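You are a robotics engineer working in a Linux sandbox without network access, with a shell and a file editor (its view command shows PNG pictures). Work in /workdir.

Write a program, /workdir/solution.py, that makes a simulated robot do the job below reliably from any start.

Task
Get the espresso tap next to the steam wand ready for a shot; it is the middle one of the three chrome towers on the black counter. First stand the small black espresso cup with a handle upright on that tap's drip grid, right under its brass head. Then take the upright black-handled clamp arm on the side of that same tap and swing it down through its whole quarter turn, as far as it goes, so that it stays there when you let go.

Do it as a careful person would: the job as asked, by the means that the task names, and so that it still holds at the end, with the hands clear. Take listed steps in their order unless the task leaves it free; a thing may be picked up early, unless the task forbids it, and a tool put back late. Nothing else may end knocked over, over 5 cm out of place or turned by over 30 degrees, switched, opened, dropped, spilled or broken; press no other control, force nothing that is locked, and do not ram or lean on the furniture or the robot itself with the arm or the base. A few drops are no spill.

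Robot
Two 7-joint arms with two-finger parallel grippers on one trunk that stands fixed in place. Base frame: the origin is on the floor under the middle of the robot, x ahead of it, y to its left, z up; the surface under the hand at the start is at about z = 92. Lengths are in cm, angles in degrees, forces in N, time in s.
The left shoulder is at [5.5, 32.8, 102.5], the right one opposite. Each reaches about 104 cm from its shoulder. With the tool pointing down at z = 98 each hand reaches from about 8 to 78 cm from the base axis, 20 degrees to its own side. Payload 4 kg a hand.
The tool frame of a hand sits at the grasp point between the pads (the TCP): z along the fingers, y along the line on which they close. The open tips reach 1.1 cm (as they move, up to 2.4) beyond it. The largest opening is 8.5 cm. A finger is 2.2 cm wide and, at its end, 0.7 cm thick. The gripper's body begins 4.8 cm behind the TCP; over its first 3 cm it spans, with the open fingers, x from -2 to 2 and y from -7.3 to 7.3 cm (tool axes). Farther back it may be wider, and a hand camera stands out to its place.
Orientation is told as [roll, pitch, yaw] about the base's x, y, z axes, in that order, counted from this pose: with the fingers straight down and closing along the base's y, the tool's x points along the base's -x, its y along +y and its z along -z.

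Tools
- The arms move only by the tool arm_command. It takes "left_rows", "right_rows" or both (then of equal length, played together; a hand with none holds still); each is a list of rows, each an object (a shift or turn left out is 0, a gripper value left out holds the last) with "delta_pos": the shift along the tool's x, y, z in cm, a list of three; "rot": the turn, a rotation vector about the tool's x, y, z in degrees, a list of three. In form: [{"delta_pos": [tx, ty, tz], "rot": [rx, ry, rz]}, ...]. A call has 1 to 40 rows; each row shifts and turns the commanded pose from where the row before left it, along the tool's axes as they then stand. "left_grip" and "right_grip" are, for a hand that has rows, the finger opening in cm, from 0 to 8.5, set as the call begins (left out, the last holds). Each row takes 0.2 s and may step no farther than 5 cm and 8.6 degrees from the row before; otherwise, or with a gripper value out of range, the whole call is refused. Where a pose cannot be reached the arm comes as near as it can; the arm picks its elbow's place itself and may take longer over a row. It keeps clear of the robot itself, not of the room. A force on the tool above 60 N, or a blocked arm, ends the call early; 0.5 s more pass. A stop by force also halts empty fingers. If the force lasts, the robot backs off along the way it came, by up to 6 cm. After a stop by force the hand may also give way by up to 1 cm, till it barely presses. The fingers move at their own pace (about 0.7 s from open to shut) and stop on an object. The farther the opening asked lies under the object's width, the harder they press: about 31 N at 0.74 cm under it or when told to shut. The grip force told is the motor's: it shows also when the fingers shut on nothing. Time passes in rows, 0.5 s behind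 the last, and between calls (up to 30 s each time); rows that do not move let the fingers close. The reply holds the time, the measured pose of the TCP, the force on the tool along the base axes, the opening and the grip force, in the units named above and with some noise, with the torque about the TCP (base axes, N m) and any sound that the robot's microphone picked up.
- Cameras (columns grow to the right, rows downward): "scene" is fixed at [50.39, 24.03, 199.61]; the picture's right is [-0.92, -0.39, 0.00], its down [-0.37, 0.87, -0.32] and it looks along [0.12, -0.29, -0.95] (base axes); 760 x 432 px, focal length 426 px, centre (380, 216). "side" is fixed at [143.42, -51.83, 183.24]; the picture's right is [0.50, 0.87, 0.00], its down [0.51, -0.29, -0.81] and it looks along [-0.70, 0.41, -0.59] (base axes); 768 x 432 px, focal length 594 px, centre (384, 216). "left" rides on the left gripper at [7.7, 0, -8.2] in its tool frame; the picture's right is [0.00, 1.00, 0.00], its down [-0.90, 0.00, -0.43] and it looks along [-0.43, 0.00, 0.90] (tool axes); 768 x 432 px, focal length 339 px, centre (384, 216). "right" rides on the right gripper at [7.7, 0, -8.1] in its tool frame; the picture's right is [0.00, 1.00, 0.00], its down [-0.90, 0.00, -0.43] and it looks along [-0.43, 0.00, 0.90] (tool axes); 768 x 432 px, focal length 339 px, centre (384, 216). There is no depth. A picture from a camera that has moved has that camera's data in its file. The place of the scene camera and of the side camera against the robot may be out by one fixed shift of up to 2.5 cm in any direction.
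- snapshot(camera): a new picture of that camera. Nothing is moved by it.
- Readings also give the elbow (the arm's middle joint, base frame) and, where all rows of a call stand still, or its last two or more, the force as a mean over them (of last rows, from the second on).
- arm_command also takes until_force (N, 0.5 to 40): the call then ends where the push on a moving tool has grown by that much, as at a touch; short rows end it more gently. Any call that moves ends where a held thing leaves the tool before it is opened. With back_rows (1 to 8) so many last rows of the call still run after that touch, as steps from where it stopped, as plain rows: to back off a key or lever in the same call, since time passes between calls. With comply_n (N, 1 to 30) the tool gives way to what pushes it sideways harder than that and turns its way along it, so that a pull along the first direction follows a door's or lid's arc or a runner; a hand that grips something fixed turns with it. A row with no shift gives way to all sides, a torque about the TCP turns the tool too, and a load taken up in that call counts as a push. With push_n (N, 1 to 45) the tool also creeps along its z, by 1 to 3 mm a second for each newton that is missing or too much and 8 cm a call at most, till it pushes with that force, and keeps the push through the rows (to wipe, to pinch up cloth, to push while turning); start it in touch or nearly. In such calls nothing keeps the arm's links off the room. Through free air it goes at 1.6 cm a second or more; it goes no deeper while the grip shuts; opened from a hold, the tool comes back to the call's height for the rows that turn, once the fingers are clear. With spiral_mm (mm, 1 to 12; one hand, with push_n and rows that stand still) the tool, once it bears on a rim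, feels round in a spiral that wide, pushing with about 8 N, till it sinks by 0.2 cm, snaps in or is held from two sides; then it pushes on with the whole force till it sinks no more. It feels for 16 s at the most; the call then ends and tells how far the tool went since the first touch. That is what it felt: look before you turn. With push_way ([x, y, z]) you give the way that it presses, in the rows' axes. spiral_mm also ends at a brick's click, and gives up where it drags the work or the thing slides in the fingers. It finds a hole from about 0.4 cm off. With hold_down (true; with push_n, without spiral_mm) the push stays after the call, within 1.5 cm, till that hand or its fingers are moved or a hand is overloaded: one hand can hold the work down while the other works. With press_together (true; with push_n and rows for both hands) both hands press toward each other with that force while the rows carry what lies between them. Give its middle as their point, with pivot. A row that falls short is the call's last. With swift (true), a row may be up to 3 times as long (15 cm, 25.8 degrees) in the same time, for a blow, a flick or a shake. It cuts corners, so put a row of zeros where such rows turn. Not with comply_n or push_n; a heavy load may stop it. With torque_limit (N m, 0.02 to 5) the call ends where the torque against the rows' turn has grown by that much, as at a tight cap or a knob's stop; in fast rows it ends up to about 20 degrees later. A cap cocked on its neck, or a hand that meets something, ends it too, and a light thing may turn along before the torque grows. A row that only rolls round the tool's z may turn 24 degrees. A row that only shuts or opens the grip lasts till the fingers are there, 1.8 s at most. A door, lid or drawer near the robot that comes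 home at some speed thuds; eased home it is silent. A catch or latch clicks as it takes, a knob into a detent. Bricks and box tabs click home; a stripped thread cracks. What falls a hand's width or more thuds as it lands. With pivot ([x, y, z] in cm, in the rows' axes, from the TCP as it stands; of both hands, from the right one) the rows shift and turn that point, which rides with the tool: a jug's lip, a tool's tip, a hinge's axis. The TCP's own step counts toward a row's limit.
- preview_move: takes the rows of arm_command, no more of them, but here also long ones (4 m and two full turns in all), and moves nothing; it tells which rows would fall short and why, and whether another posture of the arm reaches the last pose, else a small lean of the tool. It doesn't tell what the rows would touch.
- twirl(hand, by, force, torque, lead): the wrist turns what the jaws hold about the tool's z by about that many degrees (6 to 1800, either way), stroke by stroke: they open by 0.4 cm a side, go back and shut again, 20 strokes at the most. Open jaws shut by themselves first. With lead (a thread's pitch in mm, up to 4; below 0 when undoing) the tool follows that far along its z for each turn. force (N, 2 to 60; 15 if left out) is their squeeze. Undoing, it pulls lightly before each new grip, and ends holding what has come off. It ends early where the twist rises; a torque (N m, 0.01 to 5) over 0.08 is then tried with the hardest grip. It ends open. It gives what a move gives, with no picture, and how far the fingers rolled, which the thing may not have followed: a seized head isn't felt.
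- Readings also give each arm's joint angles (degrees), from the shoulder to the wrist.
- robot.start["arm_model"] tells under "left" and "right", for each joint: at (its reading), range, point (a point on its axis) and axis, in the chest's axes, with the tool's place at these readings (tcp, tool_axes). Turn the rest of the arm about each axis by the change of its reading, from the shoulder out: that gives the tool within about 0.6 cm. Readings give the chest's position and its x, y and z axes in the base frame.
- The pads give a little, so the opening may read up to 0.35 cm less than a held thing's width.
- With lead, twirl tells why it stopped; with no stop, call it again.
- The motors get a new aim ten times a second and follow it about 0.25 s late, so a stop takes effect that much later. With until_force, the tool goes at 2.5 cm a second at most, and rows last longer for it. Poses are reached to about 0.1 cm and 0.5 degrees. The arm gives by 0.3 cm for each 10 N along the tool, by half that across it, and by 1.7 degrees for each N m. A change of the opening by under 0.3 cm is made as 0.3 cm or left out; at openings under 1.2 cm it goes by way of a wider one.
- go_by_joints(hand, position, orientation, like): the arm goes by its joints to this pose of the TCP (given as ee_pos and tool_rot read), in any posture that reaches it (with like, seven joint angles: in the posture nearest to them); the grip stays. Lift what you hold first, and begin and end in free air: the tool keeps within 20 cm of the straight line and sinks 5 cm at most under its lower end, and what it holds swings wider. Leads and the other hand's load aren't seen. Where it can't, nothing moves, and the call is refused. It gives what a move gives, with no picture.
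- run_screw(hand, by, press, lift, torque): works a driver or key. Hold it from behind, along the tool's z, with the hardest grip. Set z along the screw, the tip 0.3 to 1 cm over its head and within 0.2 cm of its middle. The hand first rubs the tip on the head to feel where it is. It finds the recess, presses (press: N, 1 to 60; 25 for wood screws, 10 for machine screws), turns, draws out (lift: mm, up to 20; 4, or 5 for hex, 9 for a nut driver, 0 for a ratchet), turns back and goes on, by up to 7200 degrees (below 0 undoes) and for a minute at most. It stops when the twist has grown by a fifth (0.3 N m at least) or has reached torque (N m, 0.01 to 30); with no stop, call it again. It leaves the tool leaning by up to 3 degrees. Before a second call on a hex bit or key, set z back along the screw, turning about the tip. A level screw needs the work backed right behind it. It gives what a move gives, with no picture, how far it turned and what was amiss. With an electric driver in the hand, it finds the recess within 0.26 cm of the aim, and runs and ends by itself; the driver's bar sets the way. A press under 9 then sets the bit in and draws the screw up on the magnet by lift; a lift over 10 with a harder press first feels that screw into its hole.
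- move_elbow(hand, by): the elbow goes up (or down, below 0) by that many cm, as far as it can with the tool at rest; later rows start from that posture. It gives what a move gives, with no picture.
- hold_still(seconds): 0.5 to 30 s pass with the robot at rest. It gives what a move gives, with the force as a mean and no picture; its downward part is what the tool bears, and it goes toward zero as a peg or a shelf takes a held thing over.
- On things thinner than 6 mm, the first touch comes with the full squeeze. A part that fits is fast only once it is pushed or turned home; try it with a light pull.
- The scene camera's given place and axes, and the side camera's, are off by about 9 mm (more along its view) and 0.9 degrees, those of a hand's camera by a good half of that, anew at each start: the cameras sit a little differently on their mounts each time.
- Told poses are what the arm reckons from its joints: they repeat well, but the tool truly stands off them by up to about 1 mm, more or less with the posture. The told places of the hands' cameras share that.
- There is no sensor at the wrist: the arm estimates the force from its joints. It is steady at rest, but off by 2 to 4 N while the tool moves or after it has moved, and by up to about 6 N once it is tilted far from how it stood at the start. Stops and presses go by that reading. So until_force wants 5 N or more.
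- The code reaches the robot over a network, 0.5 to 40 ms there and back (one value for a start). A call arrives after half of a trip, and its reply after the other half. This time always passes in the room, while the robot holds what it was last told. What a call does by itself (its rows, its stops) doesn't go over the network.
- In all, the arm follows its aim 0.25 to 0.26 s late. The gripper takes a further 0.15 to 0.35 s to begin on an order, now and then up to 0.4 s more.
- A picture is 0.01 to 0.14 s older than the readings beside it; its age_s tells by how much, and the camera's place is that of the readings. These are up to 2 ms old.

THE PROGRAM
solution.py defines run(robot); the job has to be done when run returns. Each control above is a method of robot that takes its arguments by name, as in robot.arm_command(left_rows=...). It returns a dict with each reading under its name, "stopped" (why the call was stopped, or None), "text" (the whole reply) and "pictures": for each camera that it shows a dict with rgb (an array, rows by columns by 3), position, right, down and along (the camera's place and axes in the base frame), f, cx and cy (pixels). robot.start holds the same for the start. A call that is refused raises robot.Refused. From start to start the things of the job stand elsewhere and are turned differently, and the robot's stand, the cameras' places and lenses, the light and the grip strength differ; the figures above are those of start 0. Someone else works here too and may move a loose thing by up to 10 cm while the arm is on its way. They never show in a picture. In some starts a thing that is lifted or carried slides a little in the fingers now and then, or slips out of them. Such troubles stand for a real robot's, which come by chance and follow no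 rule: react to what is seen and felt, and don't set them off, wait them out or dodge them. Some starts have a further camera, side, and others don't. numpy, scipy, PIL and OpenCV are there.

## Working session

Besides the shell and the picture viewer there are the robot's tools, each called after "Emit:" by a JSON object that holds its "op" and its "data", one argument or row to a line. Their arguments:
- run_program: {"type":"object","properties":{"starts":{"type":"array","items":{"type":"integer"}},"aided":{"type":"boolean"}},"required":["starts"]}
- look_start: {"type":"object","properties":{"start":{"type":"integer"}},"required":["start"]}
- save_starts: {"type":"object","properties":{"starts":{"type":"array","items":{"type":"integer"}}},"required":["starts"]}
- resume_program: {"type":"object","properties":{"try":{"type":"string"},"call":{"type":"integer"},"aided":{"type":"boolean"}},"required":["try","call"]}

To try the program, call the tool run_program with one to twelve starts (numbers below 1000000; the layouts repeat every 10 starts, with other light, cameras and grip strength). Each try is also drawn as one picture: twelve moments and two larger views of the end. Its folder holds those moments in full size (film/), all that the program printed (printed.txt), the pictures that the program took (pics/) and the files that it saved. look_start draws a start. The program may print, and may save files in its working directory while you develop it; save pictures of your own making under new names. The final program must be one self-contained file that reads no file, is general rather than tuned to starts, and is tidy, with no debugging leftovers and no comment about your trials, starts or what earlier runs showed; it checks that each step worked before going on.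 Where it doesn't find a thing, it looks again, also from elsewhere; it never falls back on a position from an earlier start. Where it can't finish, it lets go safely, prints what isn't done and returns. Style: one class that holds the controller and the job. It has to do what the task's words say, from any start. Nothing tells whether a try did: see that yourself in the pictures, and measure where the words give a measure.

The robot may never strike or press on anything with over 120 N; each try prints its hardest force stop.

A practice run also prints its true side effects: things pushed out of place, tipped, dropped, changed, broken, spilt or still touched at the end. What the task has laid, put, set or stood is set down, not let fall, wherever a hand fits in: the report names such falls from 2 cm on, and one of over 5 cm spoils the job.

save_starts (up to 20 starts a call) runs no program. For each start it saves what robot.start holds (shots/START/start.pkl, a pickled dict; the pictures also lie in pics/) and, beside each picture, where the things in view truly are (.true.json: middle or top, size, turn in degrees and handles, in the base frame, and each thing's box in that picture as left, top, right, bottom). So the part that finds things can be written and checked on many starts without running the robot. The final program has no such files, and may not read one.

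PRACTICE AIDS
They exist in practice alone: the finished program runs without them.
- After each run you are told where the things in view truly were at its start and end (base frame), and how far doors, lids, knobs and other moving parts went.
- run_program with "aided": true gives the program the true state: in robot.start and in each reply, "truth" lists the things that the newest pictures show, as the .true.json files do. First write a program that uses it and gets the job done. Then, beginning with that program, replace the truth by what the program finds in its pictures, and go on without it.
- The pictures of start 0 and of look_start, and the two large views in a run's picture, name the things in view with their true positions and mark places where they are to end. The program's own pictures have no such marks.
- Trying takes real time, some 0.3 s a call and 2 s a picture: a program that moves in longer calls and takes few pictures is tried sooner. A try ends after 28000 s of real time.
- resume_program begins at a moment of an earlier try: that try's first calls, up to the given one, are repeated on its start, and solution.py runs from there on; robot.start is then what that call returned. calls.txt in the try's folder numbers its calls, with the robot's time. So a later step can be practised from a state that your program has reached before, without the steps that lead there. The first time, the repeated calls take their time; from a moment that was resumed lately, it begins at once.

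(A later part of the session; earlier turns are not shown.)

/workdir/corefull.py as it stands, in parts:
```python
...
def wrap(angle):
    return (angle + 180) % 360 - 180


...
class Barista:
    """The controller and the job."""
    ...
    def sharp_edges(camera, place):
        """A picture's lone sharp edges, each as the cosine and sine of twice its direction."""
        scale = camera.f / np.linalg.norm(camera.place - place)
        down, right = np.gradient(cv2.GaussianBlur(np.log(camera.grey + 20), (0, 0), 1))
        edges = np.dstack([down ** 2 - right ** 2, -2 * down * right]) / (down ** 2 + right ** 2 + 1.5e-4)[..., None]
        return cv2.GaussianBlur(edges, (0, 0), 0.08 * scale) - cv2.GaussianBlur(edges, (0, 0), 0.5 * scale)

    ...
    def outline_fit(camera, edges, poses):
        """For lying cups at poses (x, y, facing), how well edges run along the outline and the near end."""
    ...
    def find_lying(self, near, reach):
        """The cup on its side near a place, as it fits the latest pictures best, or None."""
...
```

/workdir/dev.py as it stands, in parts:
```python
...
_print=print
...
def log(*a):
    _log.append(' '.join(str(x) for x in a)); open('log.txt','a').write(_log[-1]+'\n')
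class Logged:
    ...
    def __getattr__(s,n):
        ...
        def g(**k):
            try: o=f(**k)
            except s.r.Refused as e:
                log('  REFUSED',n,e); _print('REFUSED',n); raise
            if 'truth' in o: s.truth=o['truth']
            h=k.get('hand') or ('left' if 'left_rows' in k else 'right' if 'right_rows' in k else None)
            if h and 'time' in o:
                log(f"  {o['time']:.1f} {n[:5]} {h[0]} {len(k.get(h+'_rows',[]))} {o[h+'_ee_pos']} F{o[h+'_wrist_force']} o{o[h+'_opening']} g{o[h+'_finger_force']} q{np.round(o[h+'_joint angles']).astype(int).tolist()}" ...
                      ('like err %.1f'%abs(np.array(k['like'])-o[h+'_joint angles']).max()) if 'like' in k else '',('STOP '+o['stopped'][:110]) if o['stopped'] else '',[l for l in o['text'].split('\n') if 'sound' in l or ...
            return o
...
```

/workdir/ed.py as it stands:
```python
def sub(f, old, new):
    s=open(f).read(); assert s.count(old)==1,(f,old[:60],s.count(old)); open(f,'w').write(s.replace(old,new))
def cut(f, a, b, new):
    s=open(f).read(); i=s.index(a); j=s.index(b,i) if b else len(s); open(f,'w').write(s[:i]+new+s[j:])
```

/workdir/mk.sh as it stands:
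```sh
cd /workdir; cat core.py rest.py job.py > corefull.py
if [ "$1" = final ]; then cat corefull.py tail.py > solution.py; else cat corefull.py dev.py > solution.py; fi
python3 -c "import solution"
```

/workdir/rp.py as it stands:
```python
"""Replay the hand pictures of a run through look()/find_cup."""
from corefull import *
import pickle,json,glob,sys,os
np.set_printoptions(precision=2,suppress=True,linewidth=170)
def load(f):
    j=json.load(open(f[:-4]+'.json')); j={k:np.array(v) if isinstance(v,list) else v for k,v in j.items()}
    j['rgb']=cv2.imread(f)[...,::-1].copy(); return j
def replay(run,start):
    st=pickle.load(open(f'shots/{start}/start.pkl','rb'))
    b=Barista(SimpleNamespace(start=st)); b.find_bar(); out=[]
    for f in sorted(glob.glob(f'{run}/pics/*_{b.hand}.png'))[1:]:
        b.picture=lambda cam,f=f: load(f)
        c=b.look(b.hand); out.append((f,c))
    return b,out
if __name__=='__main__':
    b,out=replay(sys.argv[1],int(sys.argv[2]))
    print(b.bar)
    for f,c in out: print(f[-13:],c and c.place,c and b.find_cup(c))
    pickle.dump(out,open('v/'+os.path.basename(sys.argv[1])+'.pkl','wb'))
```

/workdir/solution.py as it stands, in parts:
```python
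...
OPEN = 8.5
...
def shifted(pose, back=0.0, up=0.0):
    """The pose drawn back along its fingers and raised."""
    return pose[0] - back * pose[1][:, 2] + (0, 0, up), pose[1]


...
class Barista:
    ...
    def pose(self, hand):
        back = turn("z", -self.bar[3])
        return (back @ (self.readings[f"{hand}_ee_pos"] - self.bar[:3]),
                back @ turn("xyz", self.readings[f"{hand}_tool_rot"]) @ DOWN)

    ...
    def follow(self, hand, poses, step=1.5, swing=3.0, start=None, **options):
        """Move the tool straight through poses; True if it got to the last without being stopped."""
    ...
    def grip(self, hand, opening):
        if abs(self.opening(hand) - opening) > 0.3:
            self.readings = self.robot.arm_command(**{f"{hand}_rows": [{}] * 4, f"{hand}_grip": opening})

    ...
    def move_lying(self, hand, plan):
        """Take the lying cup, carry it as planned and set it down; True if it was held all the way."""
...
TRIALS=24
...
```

Emit:
{"op": "run_program", "data": {
  "starts": [0,10,20],
  "aided": true
}}

```text
start 0: the program ran to its end; ended at 1158 s after 615 calls; force stops 0; side effects: bar cup small tipped; espresso cup was let fall 5 cm into its place; picture: runs/025_start0/film.png
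truly, at the start (base frame, cm): espresso cup middle [73.1, 28.4, 95.1], turned -107.0 degrees; right espresso tap drip tray top [73.0, -8.5, 92.3], turned -90.0 degrees; right espresso tap clamp lever middle [74.6, -14.7, 119.4], turned to 0.0 degrees (shut 0.0, open 85.0); portafilter middle [46.2, 45.0, 93.6], turned -90.0 degrees; hand tamper middle [64.4, 45.5, 96.5], turned 90.0 degrees; left espresso tap paddle middle [69.1, 23.5, 122.1], turned to 0.0 degrees (shut 0.0, open 50.0); espresso grinder hopper gate middle [54.1, 62.0, 124.0], slid to 0.0 (shut 0.0, open 3.0); milk jug middle [61.5, -52.8, 97.0], turned -140.0 degrees; left espresso tap volume dial middle [67.2, 35.5, 93.9], turned to 60.0 degrees (shut 0.0, open 120.0); steam tower stop at dial middle [67.2, -40.0, 93.9], turned to 60.0 degrees (shut 0.0, open 120.0); steam wand middle [73.0, -28.0, 120.5], slid to 0.0 (shut 0.0, open 9.8); left espresso tap shower head middle [73.0, 23.5, 113.4], slid to 0.0 (shut 0.0, open 2.7); left espresso tap clamp lever middle [74.6, 17.3, 119.4], turned to 0.0 degrees (shut 0.0, open 85.0); right espresso tap paddle middle [69.1, -8.5, 122.1], turned to 0.0 degrees (shut 0.0, open 50.0); portafilter middle [66.8, -8.5, 106.1], turned -90.0 degrees; right espresso tap shower head middle [73.0, -8.5, 113.4], slid to 0.0 (shut 0.0, open 2.7)
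truly, at the end (base frame, cm): espresso cup middle [43.9, 0.9, 94.7], turned 123.0 degrees; right espresso tap drip tray top [73.0, -8.5, 92.3], turned -90.0 degrees; right espresso tap clamp lever middle [74.6, -14.7, 119.4], turned to 0.0 degrees (shut 0.0, open 85.0); portafilter middle [46.2, 45.0, 93.6], turned -90.0 degrees; hand tamper middle [64.4, 45.5, 96.5], turned 90.0 degrees; left espresso tap paddle middle [69.1, 23.5, 122.1], turned to 0.0 degrees (shut 0.0, open 50.0); espresso grinder hopper gate middle [54.1, 62.0, 124.0], slid to 0.0 (shut 0.0, open 3.0); left espresso tap volume dial middle [67.2, 35.5, 93.9], turned to 60.0 degrees (shut 0.0, open 120.0); right espresso tap volume dial middle [67.2, 3.5, 93.9], turned to 60.0 degrees (shut 0.0, open 120.0); left espresso tap shower head middle [73.0, 23.5, 113.4], slid to 0.0 (shut 0.0, open 2.7); portafilter middle [66.8, -8.5, 106.1], turned -90.0 degrees; left espresso tap clamp lever middle [74.6, 17.3, 119.4], turned to 0.0 degrees (shut 0.0, open 85.0); right espresso tap paddle middle [69.1, -8.5, 122.1], turned to 0.0 degrees (shut 0.0, open 50.0); right espresso tap shower head middle [73.0, -8.5, 113.4], slid to 0.0 (shut 0.0, open 2.7)
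truly, parts that move: right espresso tap clamp lever turns from 0 (shut) to 85 (open) degrees: 0 at the start, 0 to 0 on the way, 0 at the end; left espresso tap paddle turns from 0 (shut) to 50 (open) degrees: 0 at the start, 0 to 0 on the way, 0 at the end; espresso grinder hopper gate slides from 0 (shut) to 30 (open) mm: 0 at the start, 0 to 0 on the way, 0 at the end; left espresso tap volume dial turns from 0 (shut) to 120 (open) degrees: 60 at the start, 60 to 60 on the way, 60 at the end; steam tower stop at dial turns from 0 (shut) to 120 (open) degrees: 60 at the start, 60 to 60 on the way, 60 at the end; steam wand slides from 0 (shut) to 98 (open) mm: 0 at the start, 0 to 0 on the way, 0 at the end; left espresso tap shower head slides from 0 (shut) to 27 (open) mm: 0 at the start, 0 to 0 on the way, 0 at the end; left espresso tap clamp lever turns from 0 (shut) to 85 (open) degrees: 0 at the start, 0 to 0 on the way, 0 at the end
REFUSED go_by_joints
REFUSED go_by_joints
REFUSED go_by_joints
REFUSED go_by_joints
REFUSED go_by_joints
REFUSED go_by_joints
REFUSED go_by_joints
REFUSED go_by_joints
REFUSED go_by_joints
REFUSED go_by_joints
REFUSED go_by_joints
REFUSED go_by_joints
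REFUSED go_by_joints
REFUSED go_by_joints
REFUSED go_by_joints
REFUSED go_by_joints
REFUSED go_by_joints
REFUSED go_by_joints
REFUSED go_by_joints
REFUSED go_by_joints

start 10: the program ran to its end; ended at 269 s after 138 calls; force stops 0; side effects: bar cup small was dropped, not set down; espresso cup was let fall 5 cm into its place; picture: runs/025_start10/film.png
truly, at the start (base frame, cm): espresso cup middle [73.1, 28.4, 95.1], turned -107.0 degrees; right espresso tap drip tray top [73.0, -8.5, 92.3], turned -90.0 degrees; right espresso tap clamp lever middle [74.6, -14.7, 119.4], turned to 0.0 degrees (shut 0.0, open 85.0); portafilter middle [46.2, 45.0, 93.6], turned -90.0 degrees; hand tamper middle [64.4, 45.5, 96.5], turned 90.0 degrees; left espresso tap paddle middle [69.1, 23.5, 122.1], turned to 0.0 degrees (shut 0.0, open 50.0); milk jug middle [61.5, -52.8, 97.0], turned -140.0 degrees; left espresso tap volume dial middle [67.2, 35.5, 93.9], turned to 60.0 degrees (shut 0.0, open 120.0); steam tower stop at dial middle [67.2, -40.0, 93.9], turned to 60.0 degrees (shut 0.0, open 120.0); steam wand middle [73.0, -28.0, 120.5], slid to 0.0 (shut 0.0, open 9.8); left espresso tap shower head middle [73.0, 23.5, 113.4], slid to 0.0 (shut 0.0, open 2.7); left espresso tap clamp lever middle [74.6, 17.3, 119.4], turned to 0.0 degrees (shut 0.0, open 85.0); right espresso tap paddle middle [69.1, -8.5, 122.1], turned to 0.0 degrees (shut 0.0, open 50.0); portafilter middle [66.8, -8.5, 106.1], turned -90.0 degrees; right espresso tap shower head middle [73.0, -8.5, 113.4], slid to 0.0 (shut 0.0, open 2.7)
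truly, at the end (base frame, cm): espresso cup middle [52.2, -6.7, 94.8], turned 73.0 degrees; right espresso tap drip tray top [73.0, -8.5, 92.3], turned -90.0 degrees; right espresso tap clamp lever middle [74.6, -14.7, 119.4], turned to 0.0 degrees (shut 0.0, open 85.0); portafilter middle [46.2, 45.0, 93.6], turned -90.0 degrees; right espresso tap volume dial middle [67.2, 3.5, 93.9], turned to 60.0 degrees (shut 0.0, open 120.0); hand tamper middle [64.4, 45.5, 96.5], turned 90.0 degrees; left espresso tap paddle middle [69.1, 23.5, 122.1], turned to 0.0 degrees (shut 0.0, open 50.0); left espresso tap volume dial middle [67.2, 35.5, 93.9], turned to 60.0 degrees (shut 0.0, open 120.0); left espresso tap shower head middle [73.0, 23.5, 113.4], slid to 0.0 (shut 0.0, open 2.7); portafilter middle [66.8, -8.5, 106.1], turned -90.0 degrees; right espresso tap paddle middle [69.1, -8.5, 122.1], turned to 0.0 degrees (shut 0.0, open 50.0); right espresso tap shower head middle [73.0, -8.5, 113.4], slid to 0.0 (shut 0.0, open 2.7); left espresso tap clamp lever middle [74.6, 17.3, 119.4], turned to 0.0 degrees (shut 0.0, open 85.0)
truly, parts that move: right espresso tap clamp lever turns from 0 (shut) to 85 (open) degrees: 0 at the start, 0 to 0 on the way, 0 at the end; left espresso tap paddle turns from 0 (shut) to 50 (open) degrees: 0 at the start, 0 to 0 on the way, 0 at the end; left espresso tap volume dial turns from 0 (shut) to 120 (open) degrees: 60 at the start, 60 to 60 on the way, 60 at the end; steam tower stop at dial turns from 0 (shut) to 120 (open) degrees: 60 at the start, 60 to 60 on the way, 60 at the end; steam wand slides from 0 (shut) to 98 (open) mm: 0 at the start, 0 to 0 on the way, 0 at the end; left espresso tap shower head slides from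 0 (shut) to 27 (open) mm: 0 at the start, 0 to 0 on the way, 0 at the end; left espresso tap clamp lever turns from 0 (shut) to 85 (open) degrees: 0 at the start, 0 to 0 on the way, 0 at the end; right espresso tap paddle turns from 0 (shut) to 50 (open) degrees: 0 at the start, 0 to 0 on the way, 0 at the end
REFUSED go_by_joints
REFUSED go_by_joints
REFUSED go_by_joints
REFUSED go_by_joints

start 20: the program ran to its end; ended at 1146 s after 966 calls; force stops 0; side effects: bar cup small tipped; picture: runs/025_start20/film.png
truly, at the start (base frame, cm): espresso cup middle [73.1, 28.4, 95.1], turned -107.0 degrees; right espresso tap drip tray top [73.0, -8.5, 92.3], turned -90.0 degrees; right espresso tap clamp lever middle [74.6, -14.7, 119.4], turned to 0.0 degrees (shut 0.0, open 85.0); portafilter middle [46.2, 45.0, 93.6], turned -90.0 degrees; hand tamper middle [64.4, 45.5, 96.5], turned 90.0 degrees; left espresso tap paddle middle [69.1, 23.5, 122.1], turned to 0.0 degrees (shut 0.0, open 50.0); espresso grinder hopper gate middle [54.1, 62.0, 124.0], slid to 0.0 (shut 0.0, open 3.0); milk jug middle [61.5, -52.8, 97.0], turned -140.0 degrees; left espresso tap volume dial middle [67.2, 35.5, 93.9], turned to 60.0 degrees (shut 0.0, open 120.0); steam tower stop at dial middle [67.2, -40.0, 93.9], turned to 60.0 degrees (shut 0.0, open 120.0); steam wand middle [73.0, -28.0, 120.5], slid to 0.0 (shut 0.0, open 9.8); left espresso tap shower head middle [73.0, 23.5, 113.4], slid to 0.0 (shut 0.0, open 2.7); left espresso tap clamp lever middle [74.6, 17.3, 119.4], turned to 0.0 degrees (shut 0.0, open 85.0); right espresso tap paddle middle [69.1, -8.5, 122.1], turned to 0.0 degrees (shut 0.0, open 50.0); portafilter middle [66.8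, -8.5, 106.1], turned -90.0 degrees; right espresso tap shower head middle [73.0, -8.5, 113.4], slid to 0.0 (shut 0.0, open 2.7)
truly, at the end (base frame, cm): espresso cup middle [57.9, 20.2, 94.2], turned -73.0 degrees; right espresso tap drip tray top [73.0, -8.5, 92.3], turned -90.0 degrees; right espresso tap clamp lever middle [74.6, -14.7, 119.4], turned to 0.0 degrees (shut 0.0, open 85.0); right espresso tap volume dial middle [67.2, 3.5, 93.9], turned to 60.0 degrees (shut 0.0, open 120.0); portafilter middle [46.2, 45.0, 93.6], turned -90.0 degrees; portafilter middle [66.8, -8.5, 106.1], turned -90.0 degrees; left espresso tap shower head middle [73.0, 23.5, 113.4], slid to 0.0 (shut 0.0, open 2.7); left espresso tap volume dial middle [67.2, 35.5, 93.9], turned to 60.0 degrees (shut 0.0, open 120.0); left espresso tap clamp lever middle [74.6, 17.3, 119.4], turned to 0.0 degrees (shut 0.0, open 85.0); left espresso tap paddle middle [69.1, 23.5, 122.1], turned to 0.0 degrees (shut 0.0, open 50.0); right espresso tap shower head middle [73.0, -8.5, 113.4], slid to 0.0 (shut 0.0, open 2.7); right espresso tap paddle middle [69.1, -8.5, 122.1], turned to 0.0 degrees (shut 0.0, open 50.0); hand tamper middle [64.4, 45.5, 96.5], turned 90.0 degrees; espresso grinder hopper gate middle [54.1, 62.0, 124.0], slid to 0.0 (shut 0.0, open 3.0)
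truly, parts that move: right espresso tap clamp lever turns from 0 (shut) to 85 (open) degrees: 0 at the start, 0 to 0 on the way, 0 at the end; left espresso tap paddle turns from 0 (shut) to 50 (open) degrees: 0 at the start, 0 to 0 on the way, 0 at the end; espresso grinder hopper gate slides from 0 (shut) to 30 (open) mm: 0 at the start, 0 to 0 on the way, 0 at the end; left espresso tap volume dial turns from 0 (shut) to 120 (open) degrees: 60 at the start, 60 to 60 on the way, 60 at the end; steam tower stop at dial turns from 0 (shut) to 120 (open) degrees: 60 at the start, 60 to 60 on the way, 60 at the end; steam wand slides from 0 (shut) to 98 (open) mm: 0 at the start, 0 to 0 on the way, 0 at the end; left espresso tap shower head slides from 0 (shut) to 27 (open) mm: 0 at the start, 0 to 0 on the way, 0 at the end; left espresso tap clamp lever turns from 0 (shut) to 85 (open) degrees: 0 at the start, 0 to 0 on the way, 0 at the end

REFUSED go_by_joints
REFUSED go_by_joints
REFUSED go_by_joints
REFUSED go_by_joints
REFUSED go_by_joints
REFUSED go_by_joints
REFUSED go_by_joints
REFUSED go_by_joints
REFUSED go_by_joints
REFUSED go_by_joints
REFUSED go_by_joints
REFUSED go_by_joints
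REFUSED go_by_joints
REFUSED go_by_joints
REFUSED go_by_joints
REFUSED go_by_joints
REFUSED go_by_joints
REFUSED go_by_joints
REFUSED go_by_joints
REFUSED go_by_joints
REFUSED go_by_joints
REFUSED go_by_joints
REFUSED go_by_joints
REFUSED go_by_joints
REFUSED go_by_joints
REFUSED go_by_joints
REFUSED go_by_joints
REFUSED go_by_joints
REFUSED go_by_joints
REFUSED go_by_joints
REFUSED go_by_joints
REFUSED go_by_joints
REFUSED go_by_joints
REFUSED go_by_joints
REFUSED go_by_joints
REFUSED go_by_joints
REFUSED go_by_joints
REFUSED go_by_joints
REFUSED go_by_joints
REFUSED go_by_joints
REFUSED go_by_joints
REFUSED go_by_joints
REFUSED go_by_joints
REFUSED go_by_joints
REFUSED go_by_joints
REFUSED go_by_joints
REFUSED go_by_joints
REFUSED go_by_joints
REFUSED go_by_joints
REFUSED go_by_joints
REFUSED go_by_joints
REFUSED go_by_joints
REFUSED go_by_joints
REFUSED go_by_joints
REFUSED go_by_joints
REFUSED go_by_joints
REFUSED go_by_joints
REFUSED go_by_joints
REFUSED go_by_joints
REFUSED go_by_joints
REFUSED go_by_joints
REFUSED go_by_joints
REFUSED go_by_joints
REFUSED go_by_joints
REFUSED go_by_joints
REFUSED go_by_joints
REFUSED go_by_joints
REFUSED go_by_joints
REFUSED go_by_joints
REFUSED go_by_joints
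REFUSED go_by_joints
REFUSED go_by_joints
REFUSED go_by_joints
REFUSED go_by_joints
REFUSED go_by_joints
REFUSED go_by_joints
REFUSED go_by_joints
REFUSED go_by_joints
REFUSED go_by_joints
REFUSED go_by_joints
REFUSED go_by_joints
REFUSED go_by_joints
REFUSED go_by_joints
REFUSED go_by_joints
REFUSED go_by_joints
REFUSED go_by_joints
REFUSED go_by_joints
REFUSED go_by_joints
REFUSED go_by_joints
REFUSED go_by_joints
REFUSED go_by_joints
REFUSED go_by_joints
REFUSED go_by_joints
REFUSED go_by_joints
REFUSED go_by_joints
REFUSED go_by_joints
REFUSED go_by_joints
REFUSED go_by_joints
REFUSED go_by_joints
REFUSED go_by_joints
REFUSED go_by_joints
REFUSED go_by_joints
REFUSED go_by_joints
REFUSED go_by_joints
REFUSED go_by_joints
REFUSED go_by_joints
REFUSED go_by_joints
REFUSED go_by_joints
REFUSED go_by_joints
REFUSED go_by_joints
REFUSED go_by_joints
REFUSED go_by_joints
REFUSED go_by_joints
REFUSED go_by_joints
REFUSED go_by_joints
REFUSED go_by_joints
REFUSED go_by_joints
REFUSED go_by_joints
REFUSED go_by_joints
```

```bash
cd /workdir; for r in runs/025_*; do echo $r; grep RES $r/log.txt | sed 's/RES //' | sed 1d | paste - - | sed 's/ at .*//' | cut -c1-200; done
```

```text
runs/025_start0
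k 2 off -32 dip 50 short 0.0 True  o7.24 g30.0  o7.24 g30.6 S-0.1	  off [ 0.4 -0.2] -2
k 2 off -32 dip 15 short 0.0 False  o2.48 g0.5	  off [ 2.5 -1.6] -19
k 2 off 0 dip 22 short 0.0 True  o6.51 g29.5  o6.48 g28.8 S0.1	  off [ 0.7 -0.1] -8
k 2 off 0 dip 50 short 2.0 False  o5.99 g31.0  o2.51 g0.0 S0.6	  off [ 2.2 -0.5] 31
k 2 off -16 dip 35 short 1.2 False  o2.48 g0.0	  off [ 2.7 -0.4] 7
k 2 off -32 dip 50 short 2.0 False  o2.48 g0.3	  off [ 1.3 -2. ] -20
k 2 off -40 dip 35 short 1.2 False  o2.57 g0.2	  off [-0.1 -2.9] -24
k 2 off 16 dip 22 short 2.0 True  o6.37 g31.1  o6.37 g31.0 S-0.2	  off [ 0.3 -0.2] 7
k 2 off -16 dip 10 short 0.0 True  o6.91 g30.3  o6.83 g28.4 S0.0	  off [-0.2 -0.3] -3
k 2 off -32 dip 15 short 2.0 False  o2.43 g0.1	  off [ 1.  -2.1] -13
k 2 off 0 dip 50 short 1.2 True  o6.51 g30.7  o6.37 g31.0 S0.3	  off [ 0.5 -0.3] -2
k 2 off -16 dip 35 short 1.2 False  o2.57 g0.1	  off [ 2.5 -0.9] 7
k 2 off -32 dip 15 short 0.0 True  o7.4 g31.4  o7.4 g30.9 S-0.1	  off [ 0.  -0.4] -4
k 2 off 16 dip 10 short 0.0 True  o5.97 g30.0  o5.97 g30.6 S-0.0	  off [ 0.3 -0.7] 2
k 3 off -40 dip 50 short 0.0 False  o6.75 g29.6  o2.51 g0.6 S0.9	  off [2.1 1.3] 0
k 3 off 0 dip 10 short 1.2 False  o2.57 g0.0	  off [-0.9  0.6] 23
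k 3 off -32 dip 15 short 1.2 False  o2.48 g0.0	  off [-0.6  0.8] 2
k 3 off -32 dip 15 short 0.0 False  o2.51 g0.5	  off [-1.1  0.7] 6
k 2 off 0 dip 10 short 0.0 True  o5.81 g30.6  o5.81 g30.3 S0.2	  off [ 0.4 -0.5] -14
k 2 off -32 dip 28 short 1.2 False  o2.51 g0.0	  off [-0.1 -2.9] -18
k 2 off -32 dip 50 short 2.0 False  o2.51 g0.1	  off [-1.8 -2.9] -18
k 2 off 0 dip 50 short 2.0 False  o2.51 g0.2 S-0.2	  off [ 1.8 -1.6] 29
k 1 off 40 dip 22 short 0.0 False  o2.48 g0.1	  off [-11.8  -1.6] -37
k 2 off 40 dip 35 short 2.0 False  o2.51 g0.0	
runs/025_start10
k 2 off -40 dip 50 short 2.0 False  o2.56 g0.3	  off [ 2.  -1.1] -26
k 2 off -32 dip 15 short 0.0 False  o2.53 g0.4	  off [ -1.6 -14.3] -37
k 2 off 0 dip 35 short 1.2 False  o8.51 g0.1 S0.9	not lying {'name': 'espresso cup', 'centre': [52.2, -6.7, 94.8], 'size': [8.7, 6.1, 5.5], 'yaw': 73.0, 'tilt': 0, 'foot_top_z': [92.0, 97.5]}
runs/025_start20
k 2 off -32 dip 10 short 2.0 False  o2.56 g0.3	  off [ 1.9 -0.2] -13
k 2 off -32 dip 10 short 0.0 False  o2.48 g0.1	  off [-12.8  -5.6] 63
k 0 off 32 dip 50 short 2.0 False  o2.52 g0.1	  off [ -3.4 -16.9] -45
k 0 off 40 dip 10 short 1.2 False  o4.28 g20.6  o2.52 g0.0 S0.9	  off [ 2.  -1.8] 25
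k 0 off -16 dip 22 short 2.0 False  o4.84 g20.5  o2.48 g0.0 S0.9	  off [ 0.8 -2. ] -18
k 0 off 0 dip 22 short 0.0 True  o5.88 g20.8  o5.68 g21.0 S0.4	  off [ 0.2 -0.1] 3
k 0 off -40 dip 50 short 2.0 False  o2.56 g0.4 S-0.1	  off [2.4 0.4] -22
k 0 off -32 dip 35 short 0.0 True  o5.52 g20.7  o5.52 g20.5 S0.1	  off [0.8 0.8] -20
k 3 off 40 dip 10 short 2.0 False  o2.52 g0.2	  off [1.7 0.4] 4
k 0 off -32 dip 50 short 1.2 False  o4.56 g21.3	  off [2.7 1. ] -21
k 0 off -32 dip 15 short 1.2 True  o4.89 g20.9  o4.8 g21.2 S0.1	  off [ 1.4 -0. ] -13
k 0 off -32 dip 15 short 0.0 True  o5.52 g20.4  o5.52 g20.8 S0.2	  off [1.1 0.6] -19
k 0 off -32 dip 35 short 0.0 True  o5.52 g20.5  o5.52 g20.7  o5.52 g20.9 S0.1	  off [1.  0.4] -21
k 0 off 0 dip 50 short 0.0 True  o5.8 g21.1  o5.8 g20.4 S0.1	  off [-0.1  0.1] 1
k 0 off 0 dip 35 short 1.2 True  o5.45 g20.6  o5.45 g20.6 S1.2	  off [-0.6  0.5] 24
k 0 off -40 dip 22 short 0.0 True  o5.36 g20.5  o4.8 g20.9 S0.6	  off [1.9 1.2] -23
k 0 off 0 dip 22 short 0.0 True  o5.84 g21.0  o5.84 g20.6 S-0.1	  off [ 0.  -0.1] 1
k 1 off -40 dip 50 short 2.0 False  o2.48 g0.1	  off [1.1 2. ] 7
k 0 off 0 dip 15 short 1.2 True  o5.52 g21.1  o5.52 g20.4 S0.9	  off [0.7 0.3] -2
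k 0 off 40 dip 10 short 2.0 False  o2.56 g0.1	  off [1.  1.5] -5
k 0 off 0 dip 22 short 2.0 False  o4.96 g20.4  o2.48 g0.1 S1.5	  off [-1.1 -2.7] 41
k 0 off -40 dip 50 short 1.2 False  o4.56 g20.2  o2.65 g2.1 S0.9	  off [2.6 1.1] -30
k 0 off -16 dip 22 short 1.2 False  o5.47 g20.7  o2.52 g0.0 S1.0	  off [2.7 0.8] -16
k 1 off -40 dip 22 short 2.0 False  o2.56 g0.6	
```

```bash
cd /workdir; ls runs | tail -4; grep -h REFUSED runs/025_*/log.txt | sed 's/[0-9.]\+/N/g' | cut -c1-260 | sort | uniq -c; grep -B3 -m2 REFUSED runs/025_start20/log.txt | cut -c1-260; grep -l REFUSED runs/0[12][0-9]_*/log.txt | tr '\n' ' '
```

```text
024_start3
025_start0
025_start10
025_start20
    415   REFUSED go_by_joints it found no way there; nothing moved
look right ok 22 bar [73.   -8.54 92.35 -0.13] mount [-0.05  0.27  0.4  -0.1   0.29 -0.12]
RES   off [-12.8  -5.6] 63 at [-31.8  16.8]
  222.4 go_by r 0 [35.72, 10.9, 108.36] F[-2.2, 3.0, 0.8] o8.53 g0.0 q[90, 35, -2, 104, -97, -86, 30] like err 1.1  
  REFUSED go_by_joints it found no way there; nothing moved
  REFUSED go_by_joints it found no way there; nothing moved
runs/015_start42/log.txt runs/023_start42/log.txt runs/025_start0/log.txt runs/025_start10/log.txt runs/025_start20/log.txt 
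```

```bash
cd /workdir; sed -n '22,60p' exp4.py | cut -c1-230
```

```text
    else: return log('RES no lay')
    b.move_lying(hand,SimpleNamespace(grasp=grasp,carry=carry)); lying=noted_cup((-22,22),end); groups=[]
    for trial in range(TRIALS):
        b.cup=lying; aimed=lying.place+heading(rng.uniform(0,360))*rng.uniform(0,7); n=len(b.saved); t=None
        for yaw in (25,0,55,-25):
            if b.view_from(hand,aimed,yaw,15): b.look(hand); t=truth() or t
        if not t or t['tilt']<60: return log('RES not lying',t)
        cams=[v['cam'] for v in b.saved[n:]]; P=np.array(t['centre'])-b.bar[:3]-1.1*heading(t['yaw'])
        facing=max((t['yaw']+90,t['yaw']-90),key=lambda f:sum(Barista.outline_fit(c,b.sharp_edges(SimpleNamespace(**{**vars(c),'grey':c.grey.astype(np.float32)}),P),np.array([[P[0]+i,P[1]+j,f] for i,j in product(np.linspace(-.4,.4
        true=noted_cup(np.array(t['centre'])-b.bar[:3]-1.1*heading(t['yaw']),facing)
        groups.append((list(range(n,len(b.saved))),aimed,true.place,facing)); pickle.dump(groups,open('groups.pkl','wb'))
        log('RES   off',np.round(true.place-lying.place,1)[:2],'%.0f'%wrap(facing-lying.facing),'at',np.round(true.place[:2],1)); b.cup=lying=true
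        solids=b.loose_solids(cup=False); parts=[(lying.place+(0,0,LYING_MIDDLE)+turn('z',lying.facing)@p[:3],p[3]) for p in LYING_BALLS]
        for tr in range(1500):
            k,off,dip,short=rng.integers(4),rng.choice([0,16,-16,32,-32,40,-40]),rng.choice([35,28,22,15,50,10]),rng.choice([0,1.2,2])
            yaw=wrap(lying.facing+off+90*k)
            if abs(yaw)>70 or (k%2 and trial<TRIALS//3 and tr<500): continue
            height=max(3.3,5.6-0.15*dip)
            grasp=shifted((lying.place+(0,0,height)-short*heading(yaw),aim(yaw,dip)),1)
            spot,facing=(rng.uniform(-26,-21),rng.uniform(20,28)),rng.uniform(-30,50)
            goal=shifted(((*spot,height)-short*heading(facing),aim(facing,dip)),1)
            carry=[shifted(grasp,up=1.1),shifted(goal,up=1.6)]; path=route([shifted(grasp,8,1),grasp]+carry+[goal,shifted(goal,8,1)])
            load=[(*(p-grasp[0])@grasp[1],r+0.8) for p,r in parts]
            if b.hand_gaps(path,OPEN,solids).min()<0.4 or b.gap(np.array([[(*spot,9)]]),0)[0]<0: continue
            if b.hand_gaps(route([shifted(p,up=1.5) for p in carry]),6.5,solids,load).min()<0.1: continue
            st=b.rehearse(hand,b.postures(hand,shifted(grasp,8,1)),path)
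            if len(st) and b.travel(hand,st): break
        else: return log('RES no plan')
        n=len(_log)
        ok=b.move_lying(hand,SimpleNamespace(grasp=grasp,carry=carry))
        log('RES k',k,'off',off,'dip',dip,'short',short,ok,*[re.search(r' o[\d.]+ g[\d.]+',l).group(0)+(' S%.1f'%(float(re.search(r'([\d.]+)\] F',l).group(1))-92.3-grasp[0][2]) if 'STOP' in l else '') for l in _log[n:] if 'arm_c' 
        lying=noted_cup(spot,lying.facing+facing-yaw) if ok else lying
```

```bash
cd /workdir; export OMP_NUM_THREADS=1 OPENBLAS_NUM_THREADS=1; python3 - <<'E'
from ed import *
import shutil; shutil.copy('exp4.py','exp5.py')
sub('dev.py',"; _print('REFUSED',n); raise","; raise")
sub('exp5.py',"            k,off,dip,short=rng.integers(4),rng.choice([0,16,-16,32,-32,40,-40]),rng.choice([35,28,22,15,50,10]),rng.choice([0,1.2,2])\n",
"            k,off,dip,short=rng.choice([1,3]),rng.choice([0,10,-10,20,-20]),rng.choice([35,28,22,50]),rng.choice([0,-1]); asked=rng.choice([4.2,4.8])\n            if tr>300: k,off,dip,short,asked=rng.choice([0,2]),rng.choice([0,12,-12]),35,0,4.2\n")
sub('exp5.py'," or (k%2 and trial<TRIALS//3 and tr<500)","")
sub('exp5.py',"height=max(3.3,5.6-0.15*dip)","height=2.9")
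sub('exp5.py',"(rng.uniform(-26,-21),rng.uniform(20,28)),rng.uniform(-30,50)","(min(-17,lying.place[0]-5) if lying.place[0]>-21 else -17,rng.uniform(21,28)),rng.uniform(-15,25) if k%2 else rng.uniform(45,65)")
sub('exp5.py',"        ok=b.move_lying(hand,SimpleNamespace(grasp=grasp,carry=carry))\n        log('RES k',k,",
"""        ok=b.follow(hand,[grasp],0.5,until_force=10)
        if ok: b.grip(hand,asked)
        ok=ok and all(b.follow(hand,[p],0.5,until_force=10) for p in carry)
        b.follow(hand,[shifted(b.pose(hand),up=grasp[0][2]-0.4-b.pose(hand)[0][2])],0.12,until_force=5); b.grip(hand,OPEN); b.follow(hand,[shifted(b.pose(hand),8,1)],1.0)
        log('RES k',k,'ask',asked,""")
sub('exp5.py',"for yaw in (25,0,55,-25):","for yaw in (25,0,55,-25) if trial%3==0 else (25,0):")
E
sh mk.sh; (echo; echo TRIALS=20; cat exp5.py) >> solution.py; python3 -c "import solution"
```

```text
(no output)
```

Emit:
{"op": "run_program", "data": {
  "starts": [0,20],
  "aided": true
}}

```text
start 0: the program ran to its end; ended at 954 s after 497 calls; force stops 0; side effects: bar cup small tipped; picture: runs/026_start0/film.png
truly, at the start (base frame, cm): espresso cup middle [73.1, 28.4, 95.1], turned -107.0 degrees; right espresso tap drip tray top [73.0, -8.5, 92.3], turned -90.0 degrees; right espresso tap clamp lever middle [74.6, -14.7, 119.4], turned to 0.0 degrees (shut 0.0, open 85.0); portafilter middle [46.2, 45.0, 93.6], turned -90.0 degrees; hand tamper middle [64.4, 45.5, 96.5], turned 90.0 degrees; left espresso tap paddle middle [69.1, 23.5, 122.1], turned to 0.0 degrees (shut 0.0, open 50.0); espresso grinder hopper gate middle [54.1, 62.0, 124.0], slid to 0.0 (shut 0.0, open 3.0); milk jug middle [61.5, -52.8, 97.0], turned -140.0 degrees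; left espresso tap volume dial middle [67.2, 35.5, 93.9], turned to 60.0 degrees (shut 0.0, open 120.0); steam tower stop at dial middle [67.2, -40.0, 93.9], turned to 60.0 degrees (shut 0.0, open 120.0); steam wand middle [73.0, -28.0, 120.5], slid to 0.0 (shut 0.0, open 9.8); left espresso tap shower head middle [73.0, 23.5, 113.4], slid to 0.0 (shut 0.0, open 2.7); left espresso tap clamp lever middle [74.6, 17.3, 119.4], turned to 0.0 degrees (shut 0.0, open 85.0); right espresso tap paddle middle [69.1, -8.5, 122.1], turned to 0.0 degrees (shut 0.0, open 50.0); portafilter middle [66.8, -8.5, 106.1], turned -90.0 degrees; right espresso tap shower head middle [73.0, -8.5, 113.4], slid to 0.0 (shut 0.0, open 2.7)
truly, at the end (base frame, cm): espresso cup middle [50.4, 13.1, 95.8], turned 155.0 degrees; right espresso tap drip tray top [73.0, -8.5, 92.3], turned -90.0 degrees; right espresso tap clamp lever middle [74.6, -14.7, 119.4], turned to 0.0 degrees (shut 0.0, open 85.0); right espresso tap volume dial middle [67.2, 3.5, 93.9], turned to 60.0 degrees (shut 0.0, open 120.0); portafilter middle [46.2, 45.0, 93.6], turned -90.0 degrees; portafilter middle [66.8, -8.5, 106.1], turned -90.0 degrees; right espresso tap shower head middle [73.0, -8.5, 113.4], slid to 0.0 (shut 0.0, open 2.7); left espresso tap shower head middle [73.0, 23.5, 113.4], slid to 0.0 (shut 0.0, open 2.7); hand tamper middle [64.4, 45.5, 96.5], turned 90.0 degrees; right espresso tap paddle middle [69.1, -8.5, 122.1], turned to 0.0 degrees (shut 0.0, open 50.0); left espresso tap paddle middle [69.1, 23.5, 122.1], turned to 0.0 degrees (shut 0.0, open 50.0); espresso grinder hopper gate middle [54.1, 62.0, 124.0], slid to 0.0 (shut 0.0, open 3.0); left espresso tap clamp lever middle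 [74.6, 17.3, 119.4], turned to 0.0 degrees (shut 0.0, open 85.0); left espresso tap volume dial middle [67.2, 35.5, 93.9], turned to 60.0 degrees (shut 0.0, open 120.0)
truly, parts that move: right espresso tap clamp lever turns from 0 (shut) to 85 (open) degrees: 0 at the start, 0 to 0 on the way, 0 at the end; left espresso tap paddle turns from 0 (shut) to 50 (open) degrees: 0 at the start, 0 to 0 on the way, 0 at the end; espresso grinder hopper gate slides from 0 (shut) to 30 (open) mm: 0 at the start, 0 to 0 on the way, 0 at the end; left espresso tap volume dial turns from 0 (shut) to 120 (open) degrees: 60 at the start, 60 to 60 on the way, 60 at the end; steam tower stop at dial turns from 0 (shut) to 120 (open) degrees: 60 at the start, 60 to 60 on the way, 60 at the end; steam wand slides from 0 (shut) to 98 (open) mm: 0 at the start, 0 to 0 on the way, 0 at the end; left espresso tap shower head slides from 0 (shut) to 27 (open) mm: 0 at the start, 0 to 0 on the way, 0 at the end; left espresso tap clamp lever turns from 0 (shut) to 85 (open) degrees: 0 at the start, 0 to 0 on the way, 0 at the end

start 20: the program ran to its end; ended at 360 s after 192 calls; force stops 0; side effects: bar cup small tipped; picture: runs/026_start20/film.png
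truly, at the start (base frame, cm): espresso cup middle [73.1, 28.4, 95.1], turned -107.0 degrees; right espresso tap drip tray top [73.0, -8.5, 92.3], turned -90.0 degrees; right espresso tap clamp lever middle [74.6, -14.7, 119.4], turned to 0.0 degrees (shut 0.0, open 85.0); portafilter middle [46.2, 45.0, 93.6], turned -90.0 degrees; hand tamper middle [64.4, 45.5, 96.5], turned 90.0 degrees; left espresso tap paddle middle [69.1, 23.5, 122.1], turned to 0.0 degrees (shut 0.0, open 50.0); espresso grinder hopper gate middle [54.1, 62.0, 124.0], slid to 0.0 (shut 0.0, open 3.0); milk jug middle [61.5, -52.8, 97.0], turned -140.0 degrees; left espresso tap volume dial middle [67.2, 35.5, 93.9], turned to 60.0 degrees (shut 0.0, open 120.0); steam tower stop at dial middle [67.2, -40.0, 93.9], turned to 60.0 degrees (shut 0.0, open 120.0); steam wand middle [73.0, -28.0, 120.5], slid to 0.0 (shut 0.0, open 9.8); left espresso tap shower head middle [73.0, 23.5, 113.4], slid to 0.0 (shut 0.0, open 2.7); left espresso tap clamp lever middle [74.6, 17.3, 119.4], turned to 0.0 degrees (shut 0.0, open 85.0); right espresso tap paddle middle [69.1, -8.5, 122.1], turned to 0.0 degrees (shut 0.0, open 50.0); portafilter middle [66.8, -8.5, 106.1], turned -90.0 degrees; right espresso tap shower head middle [73.0, -8.5, 113.4], slid to 0.0 (shut 0.0, open 2.7)
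truly, at the end (base frame, cm): espresso cup middle [51.7, 12.3, 95.4], turned 118.0 degrees; right espresso tap drip tray top [73.0, -8.5, 92.3], turned -90.0 degrees; right espresso tap clamp lever middle [74.6, -14.7, 119.4], turned to 0.0 degrees (shut 0.0, open 85.0); right espresso tap volume dial middle [67.2, 3.5, 93.9], turned to 60.0 degrees (shut 0.0, open 120.0); portafilter middle [66.8, -8.5, 106.1], turned -90.0 degrees; portafilter middle [46.2, 45.0, 93.6], turned -90.0 degrees; right espresso tap shower head middle [73.0, -8.5, 113.4], slid to 0.0 (shut 0.0, open 2.7); right espresso tap paddle middle [69.1, -8.5, 122.1], turned to 0.0 degrees (shut 0.0, open 50.0); hand tamper middle [64.4, 45.5, 96.5], turned 90.0 degrees; left espresso tap paddle middle [69.1, 23.5, 122.1], turned to 0.0 degrees (shut 0.0, open 50.0); espresso grinder hopper gate middle [54.1, 62.0, 124.0], slid to 0.0 (shut 0.0, open 3.0); left espresso tap volume dial middle [67.2, 35.5, 93.9], turned to 60.0 degrees (shut 0.0, open 120.0); left espresso tap shower head middle [73.0, 23.5, 113.4], slid to 0.0 (shut 0.0, open 2.7); left espresso tap clamp lever middle [74.6, 17.3, 119.4], turned to 0.0 degrees (shut 0.0, open 85.0); steam wand middle [73.0, -28.0, 120.5], slid to 0.0 (shut 0.0, open 9.8)
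truly, parts that move: right espresso tap clamp lever turns from 0 (shut) to 85 (open) degrees: 0 at the start, 0 to 0 on the way, 0 at the end; left espresso tap paddle turns from 0 (shut) to 50 (open) degrees: 0 at the start, 0 to 0 on the way, 0 at the end; espresso grinder hopper gate slides from 0 (shut) to 30 (open) mm: 0 at the start, 0 to 0 on the way, 0 at the end; left espresso tap volume dial turns from 0 (shut) to 120 (open) degrees: 60 at the start, 60 to 60 on the way, 60 at the end; steam tower stop at dial turns from 0 (shut) to 120 (open) degrees: 60 at the start, 60 to 60 on the way, 60 at the end; steam wand slides from 0 (shut) to 98 (open) mm: 0 at the start, 0 to 0 on the way, 0 at the end; left espresso tap shower head slides from 0 (shut) to 27 (open) mm: 0 at the start, 0 to 0 on the way, 0 at the end; left espresso tap clamp lever turns from 0 (shut) to 85 (open) degrees: 0 at the start, 0 to 0 on the way, 0 at the end
```

```bash
cd /workdir; for r in runs/026_*; do echo $r; grep RES $r/log.txt | sed 's/RES //' | sed 1d | paste - - | sed 's/ at .*//' | cut -c1-200; done
```

```text
runs/026_start0
k 1 ask 4.8 off -10 dip 50 short 0 True  o5.72 g18.3  o4.72 g0.3 S1.4	  off [ 1.2 -2.5] -37
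k 1 ask 4.2 off 20 dip 50 short -1 True  o4.13 g1.2 S0.2  o3.92 g6.2 S1.6	  off [ 0.7 -3.2] 5
k 1 ask 4.8 off 10 dip 35 short 0 True  o5.29 g11.2  o5.24 g9.9 S-0.2	  off [ 0.6 -1.6] -19
k 1 ask 4.8 off 20 dip 22 short 0 True  o5.29 g10.2  o5.24 g8.7 S-0.1	  off [ 0.5 -1.4] -10
k 1 ask 4.2 off 20 dip 28 short 0 True  o5.13 g17.0	  off [ 1.2 -2. ] -13
k 2 ask 4.2 off 0 dip 35 short 0 True  o6.4 g30.5  o6.37 g30.9 S0.1	  off [ 0.8 -0.1] -11
k 2 ask 4.2 off 12 dip 35 short 0 True  o6.08 g31.3  o6.08 g30.8 S0.1	  off [ 0.3 -0.3] -5
k 2 ask 4.2 off 0 dip 35 short 0 True  o6.48 g30.9  o6.4 g30.3 S0.2	  off [ 0.6 -0.1] -11
k 2 ask 4.2 off 12 dip 35 short 0 True  o5.99 g30.8  o5.99 g31.0 S0.2	  off [ 0.3 -0.6] -5
k 2 ask 4.2 off 12 dip 35 short 0 True  o6.08 g31.2  o6.08 g30.2 S0.2	  off [ 0.4 -0.4] -4
k 2 ask 4.2 off 12 dip 35 short 0 True  o6.32 g31.2  o6.32 g30.7 S-0.2	  off [ 0.7 -0. ] -1
k 2 ask 4.2 off 0 dip 35 short 0 True  o6.45 g30.7  o6.4 g30.7 S0.0	  off [0.7 0.1] 170
k 0 ask 4.2 off 0 dip 35 short 0 True  o6.45 g30.9  o6.37 g31.3 S0.1	  off [ 0.7 -0.1] -11
k 0 ask 4.2 off -12 dip 35 short 0 True  o7.13 g31.0  o7.13 g30.9 S-0.1	  off [ 0.3 -0.1] -0
k 3 ask 4.8 off 10 dip 22 short -1 False  o5.43 g15.9  o4.72 g0.5 S1.2	  off [ 1.3 -2. ] 132
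k 2 ask 4.2 off -12 dip 35 short 0 True  o7.13 g30.2  o7.13 g30.6 S-0.1	  off [ 0.3 -0.2] -1
k 1 ask 4.8 off 20 dip 50 short -1 True  o5.56 g30.0  o5.56 g29.5 S0.1	  off [ 0.1 -0.6] 4
k 1 ask 4.2 off 20 dip 28 short -1 True  o5.81 g30.6  o5.75 g30.5 S-0.1	  off [-0.  -0.5] -1
k 1 ask 4.2 off 20 dip 28 short 0 True  o4.97 g20.4  o4.97 g19.6 S-0.2	  off [ 0.3 -2.1] -20
k 2 ask 4.2 off -12 dip 35 short 0 True  o7.13 g31.0	
runs/026_start20
k 1 ask 4.8 off 0 dip 28 short -1 True  o6.24 g15.3  o6.24 g14.8 S0.4	  off [-0.1 -0.6] -7
k 1 ask 4.8 off 20 dip 50 short 0 False  o4.91 g9.9  o4.16 g0.0 S0.9	  off [ 1.2 -3.6] -17
k 1 ask 4.8 off 10 dip 35 short 0 True  o5.19 g10.3  o5.19 g9.7 S0.0	  off [-0.1 -1.8] -18
k 1 ask 4.8 off 20 dip 22 short -1 True  o5.73 g17.5  o5.73 g17.9 S0.2	  off [ 0.1 -0.4] -2
k 1 ask 4.2 off 20 dip 22 short -1 True  o5.75 g20.5	  off [ 0.2 -0.4] -2
k 1 ask 4.2 off 10 dip 28 short -1 False  o5.47 g12.9  o4.2 g0.2 S1.7  o4.2 g0.1 S1.0	not lying {'name': 'espresso cup', 'centre': [51.7, 12.3, 95.4], 'size': [8.7, 6.1, 5.5], 'yaw': 118.0, 'tilt': 58
```

```bash
cd /workdir; export OMP_NUM_THREADS=1 OPENBLAS_NUM_THREADS=1; cat > lz.py <<'E'
from rp import *
import time
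def groups():
    G=[]
    for r in sorted(glob.glob('runs/02[456]_*')):
        if not os.path.exists(r+'/groups.pkl'): continue
        V=pickle.load(open(r+'/views.pkl','rb'))
        for i,(idx,aimed,place,facing) in enumerate(pickle.load(open(r+'/groups.pkl','rb'))):
            cams=[SimpleNamespace(**{**vars(V[k]['cam']),'grey':V[k]['cam'].grey.astype(np.float32)}) for k in idx]
            if len(cams)>=3: G.append((f'{r[5:8]}_{r[14:]}_{i}',cams,aimed,place,facing))
    return G
b=Barista(SimpleNamespace(start=pickle.load(open('shots/54/start.pkl','rb'))))
if __name__=='__main__':
    G=groups(); print(len(G)); good=0
    for name,cams,aimed,place,facing in G:
        b.misses=cams; r=b.find_lying(aimed,14)
        if r is None: print(name,'none'); continue
        f=[float(b.outline_fit(c,b.sharp_edges(c,aimed),np.array([[*r.place[:2],r.facing]]))[0]) for c in cams]
        e,a=np.linalg.norm(r.place-place),wrap(r.facing-facing)
        if e>1 or abs(a)>15: print(name,len(cams),'at',place[:2],'f%.0f'%wrap(facing),'err %.1f %.0f'%(e,a),np.array(f))
        else: good+=1
    print(good)
E
time python3 lz.py
```

```text
55
024_0_0 3 at [-20.88  22.37] f-78 err 1.2 18 [0.31 0.41 0.25]
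025_0_0 3 at [-21.02  22.27] f-78 err 1.1 20 [0.28 0.39 0.3 ]
025_0_1 3 at [-22.07  20.71] f-104 err 1.3 19 [0.27 0.31 0.29]
025_0_2 3 at [-19.61  19.07] f-123 err 1.1 20 [0.34 0.35 0.29]
025_0_3 3 at [-22.34  24.63] f-160 err 1.0 21 [0.34 0.34 0.32]
025_0_4 3 at [-20.1   24.09] f-129 err 1.3 22 [0.36 0.35 0.17]
025_0_6 3 at [-16.09  21.7 ] f-142 err 1.3 23 [0.37 0.28 0.28]
025_0_7 3 at [-16.21  18.81] f-166 err 1.0 20 [0.35 0.21 0.24]
025_0_8 3 at [-23.74  19.99] f-170 err 0.8 19 [0.34 0.3  0.31]
025_0_9 3 at [-23.53  20.44] f-146 err 1.2 21 [0.38 0.36 0.24]
025_0_10 3 at [-22.55  18.32] f-159 err 1.0 19 [0.3  0.24 0.38]
025_0_11 3 at [-24.6  25.4] f-142 err 1.2 23 [0.32 0.29 0.24]
025_0_12 3 at [-22.12  24.47] f-135 err 1.0 21 [0.14 0.33 0.27]
025_0_13 3 at [-21.57  22.93] f-137 err 1.0 20 [0.22 0.28 0.29]
025_0_14 3 at [-23.47  23.07] f159 err 0.7 18 [0.23 0.27 0.2 ]
025_0_15 3 at [-21.41  24.34] f159 err 0.5 17 [0.24 0.25 0.26]
025_0_16 3 at [-22.27  24.97] f-178 err 0.8 18 [0.25 0.17 0.4 ]
025_0_17 3 at [-22.89  25.79] f-176 err 0.9 21 [0.28 0.26 0.29]
025_0_18 3 at [-24.03  26.53] f-170 err 0.7 18 [0.26 0.18 0.35]
025_0_19 3 at [-20.61  21.04] f-149 err 1.0 18 [0.36 0.27 0.37]
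025_0_20 3 at [-20.72  18.12] f-167 err 1.3 23 [0.27 0.28 0.17]
025_0_21 3 at [-22.47  15.19] f175 err 0.9 20 [0.29 0.23 0.29]
025_0_22 3 at [-20.66  13.58] f-156 err 1.0 20 [0.33 0.33 0.24]
025_0_23 4 at [-32.44  11.98] f167 err 23.2 -77 [0.05 0.34 0.08 0.16]
025_10_0 3 at [-21.23  22.54] f-79 err 0.9 18 [0.34 0.34 0.25]
025_10_1 3 at [-19.28  21.45] f-105 err 0.8 20 [0.36 0.29 0.34]
025_10_2 3 at [-20.84   7.12] f-142 err 16.4 47 [0.09 0.37 0.04]
025_20_0 3 at [-20.86  22.6 ] f-80 err 0.8 21 [0.44 0.34 0.25]
025_20_1 3 at [-18.92  22.38] f-93 err 0.8 22 [0.34 0.45 0.18]
025_20_2 4 at [-31.75  16.79] f-30 err 24.3 110 [0.16 0.13 0.15 0.17]
026_0_0 3 at [-20.81  22.44] f-78 err 1.1 18 [0.51 0.31 0.32]
026_0_3 3 at [-20.69  25.45] f-102 err 1.2 18 [0.29 0.35 0.3 ]
026_0_6 3 at [-20.06  25.55] f-136 err 1.2 20 [0.24 0.36 0.23]
026_0_9 3 at [-21.05  26.77] f-140 err 1.0 20 [0.24 0.28 0.21]
026_0_12 3 at [-25.25  23.26] f52 err 1.1 -160 [0.33 0.32 0.26]
026_0_15 3 at [-19.77  19.16] f-163 err 0.9 20 [0.22 0.21 0.31]
026_0_18 3 at [-21.92  26.97] f-107 err 1.1 21 [0.24 0.48 0.35]
026_20_0 3 at [-21.08  22.62] f-78 err 0.9 18 [0.35 0.3  0.21]
026_20_3 4 at [-20.9   20.24] f-129 err 0.7 20 [0.39 0.33 0.27 0.38]
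16
real	2m22.089s
user	2m2.796s
sys	0m18.921s
```

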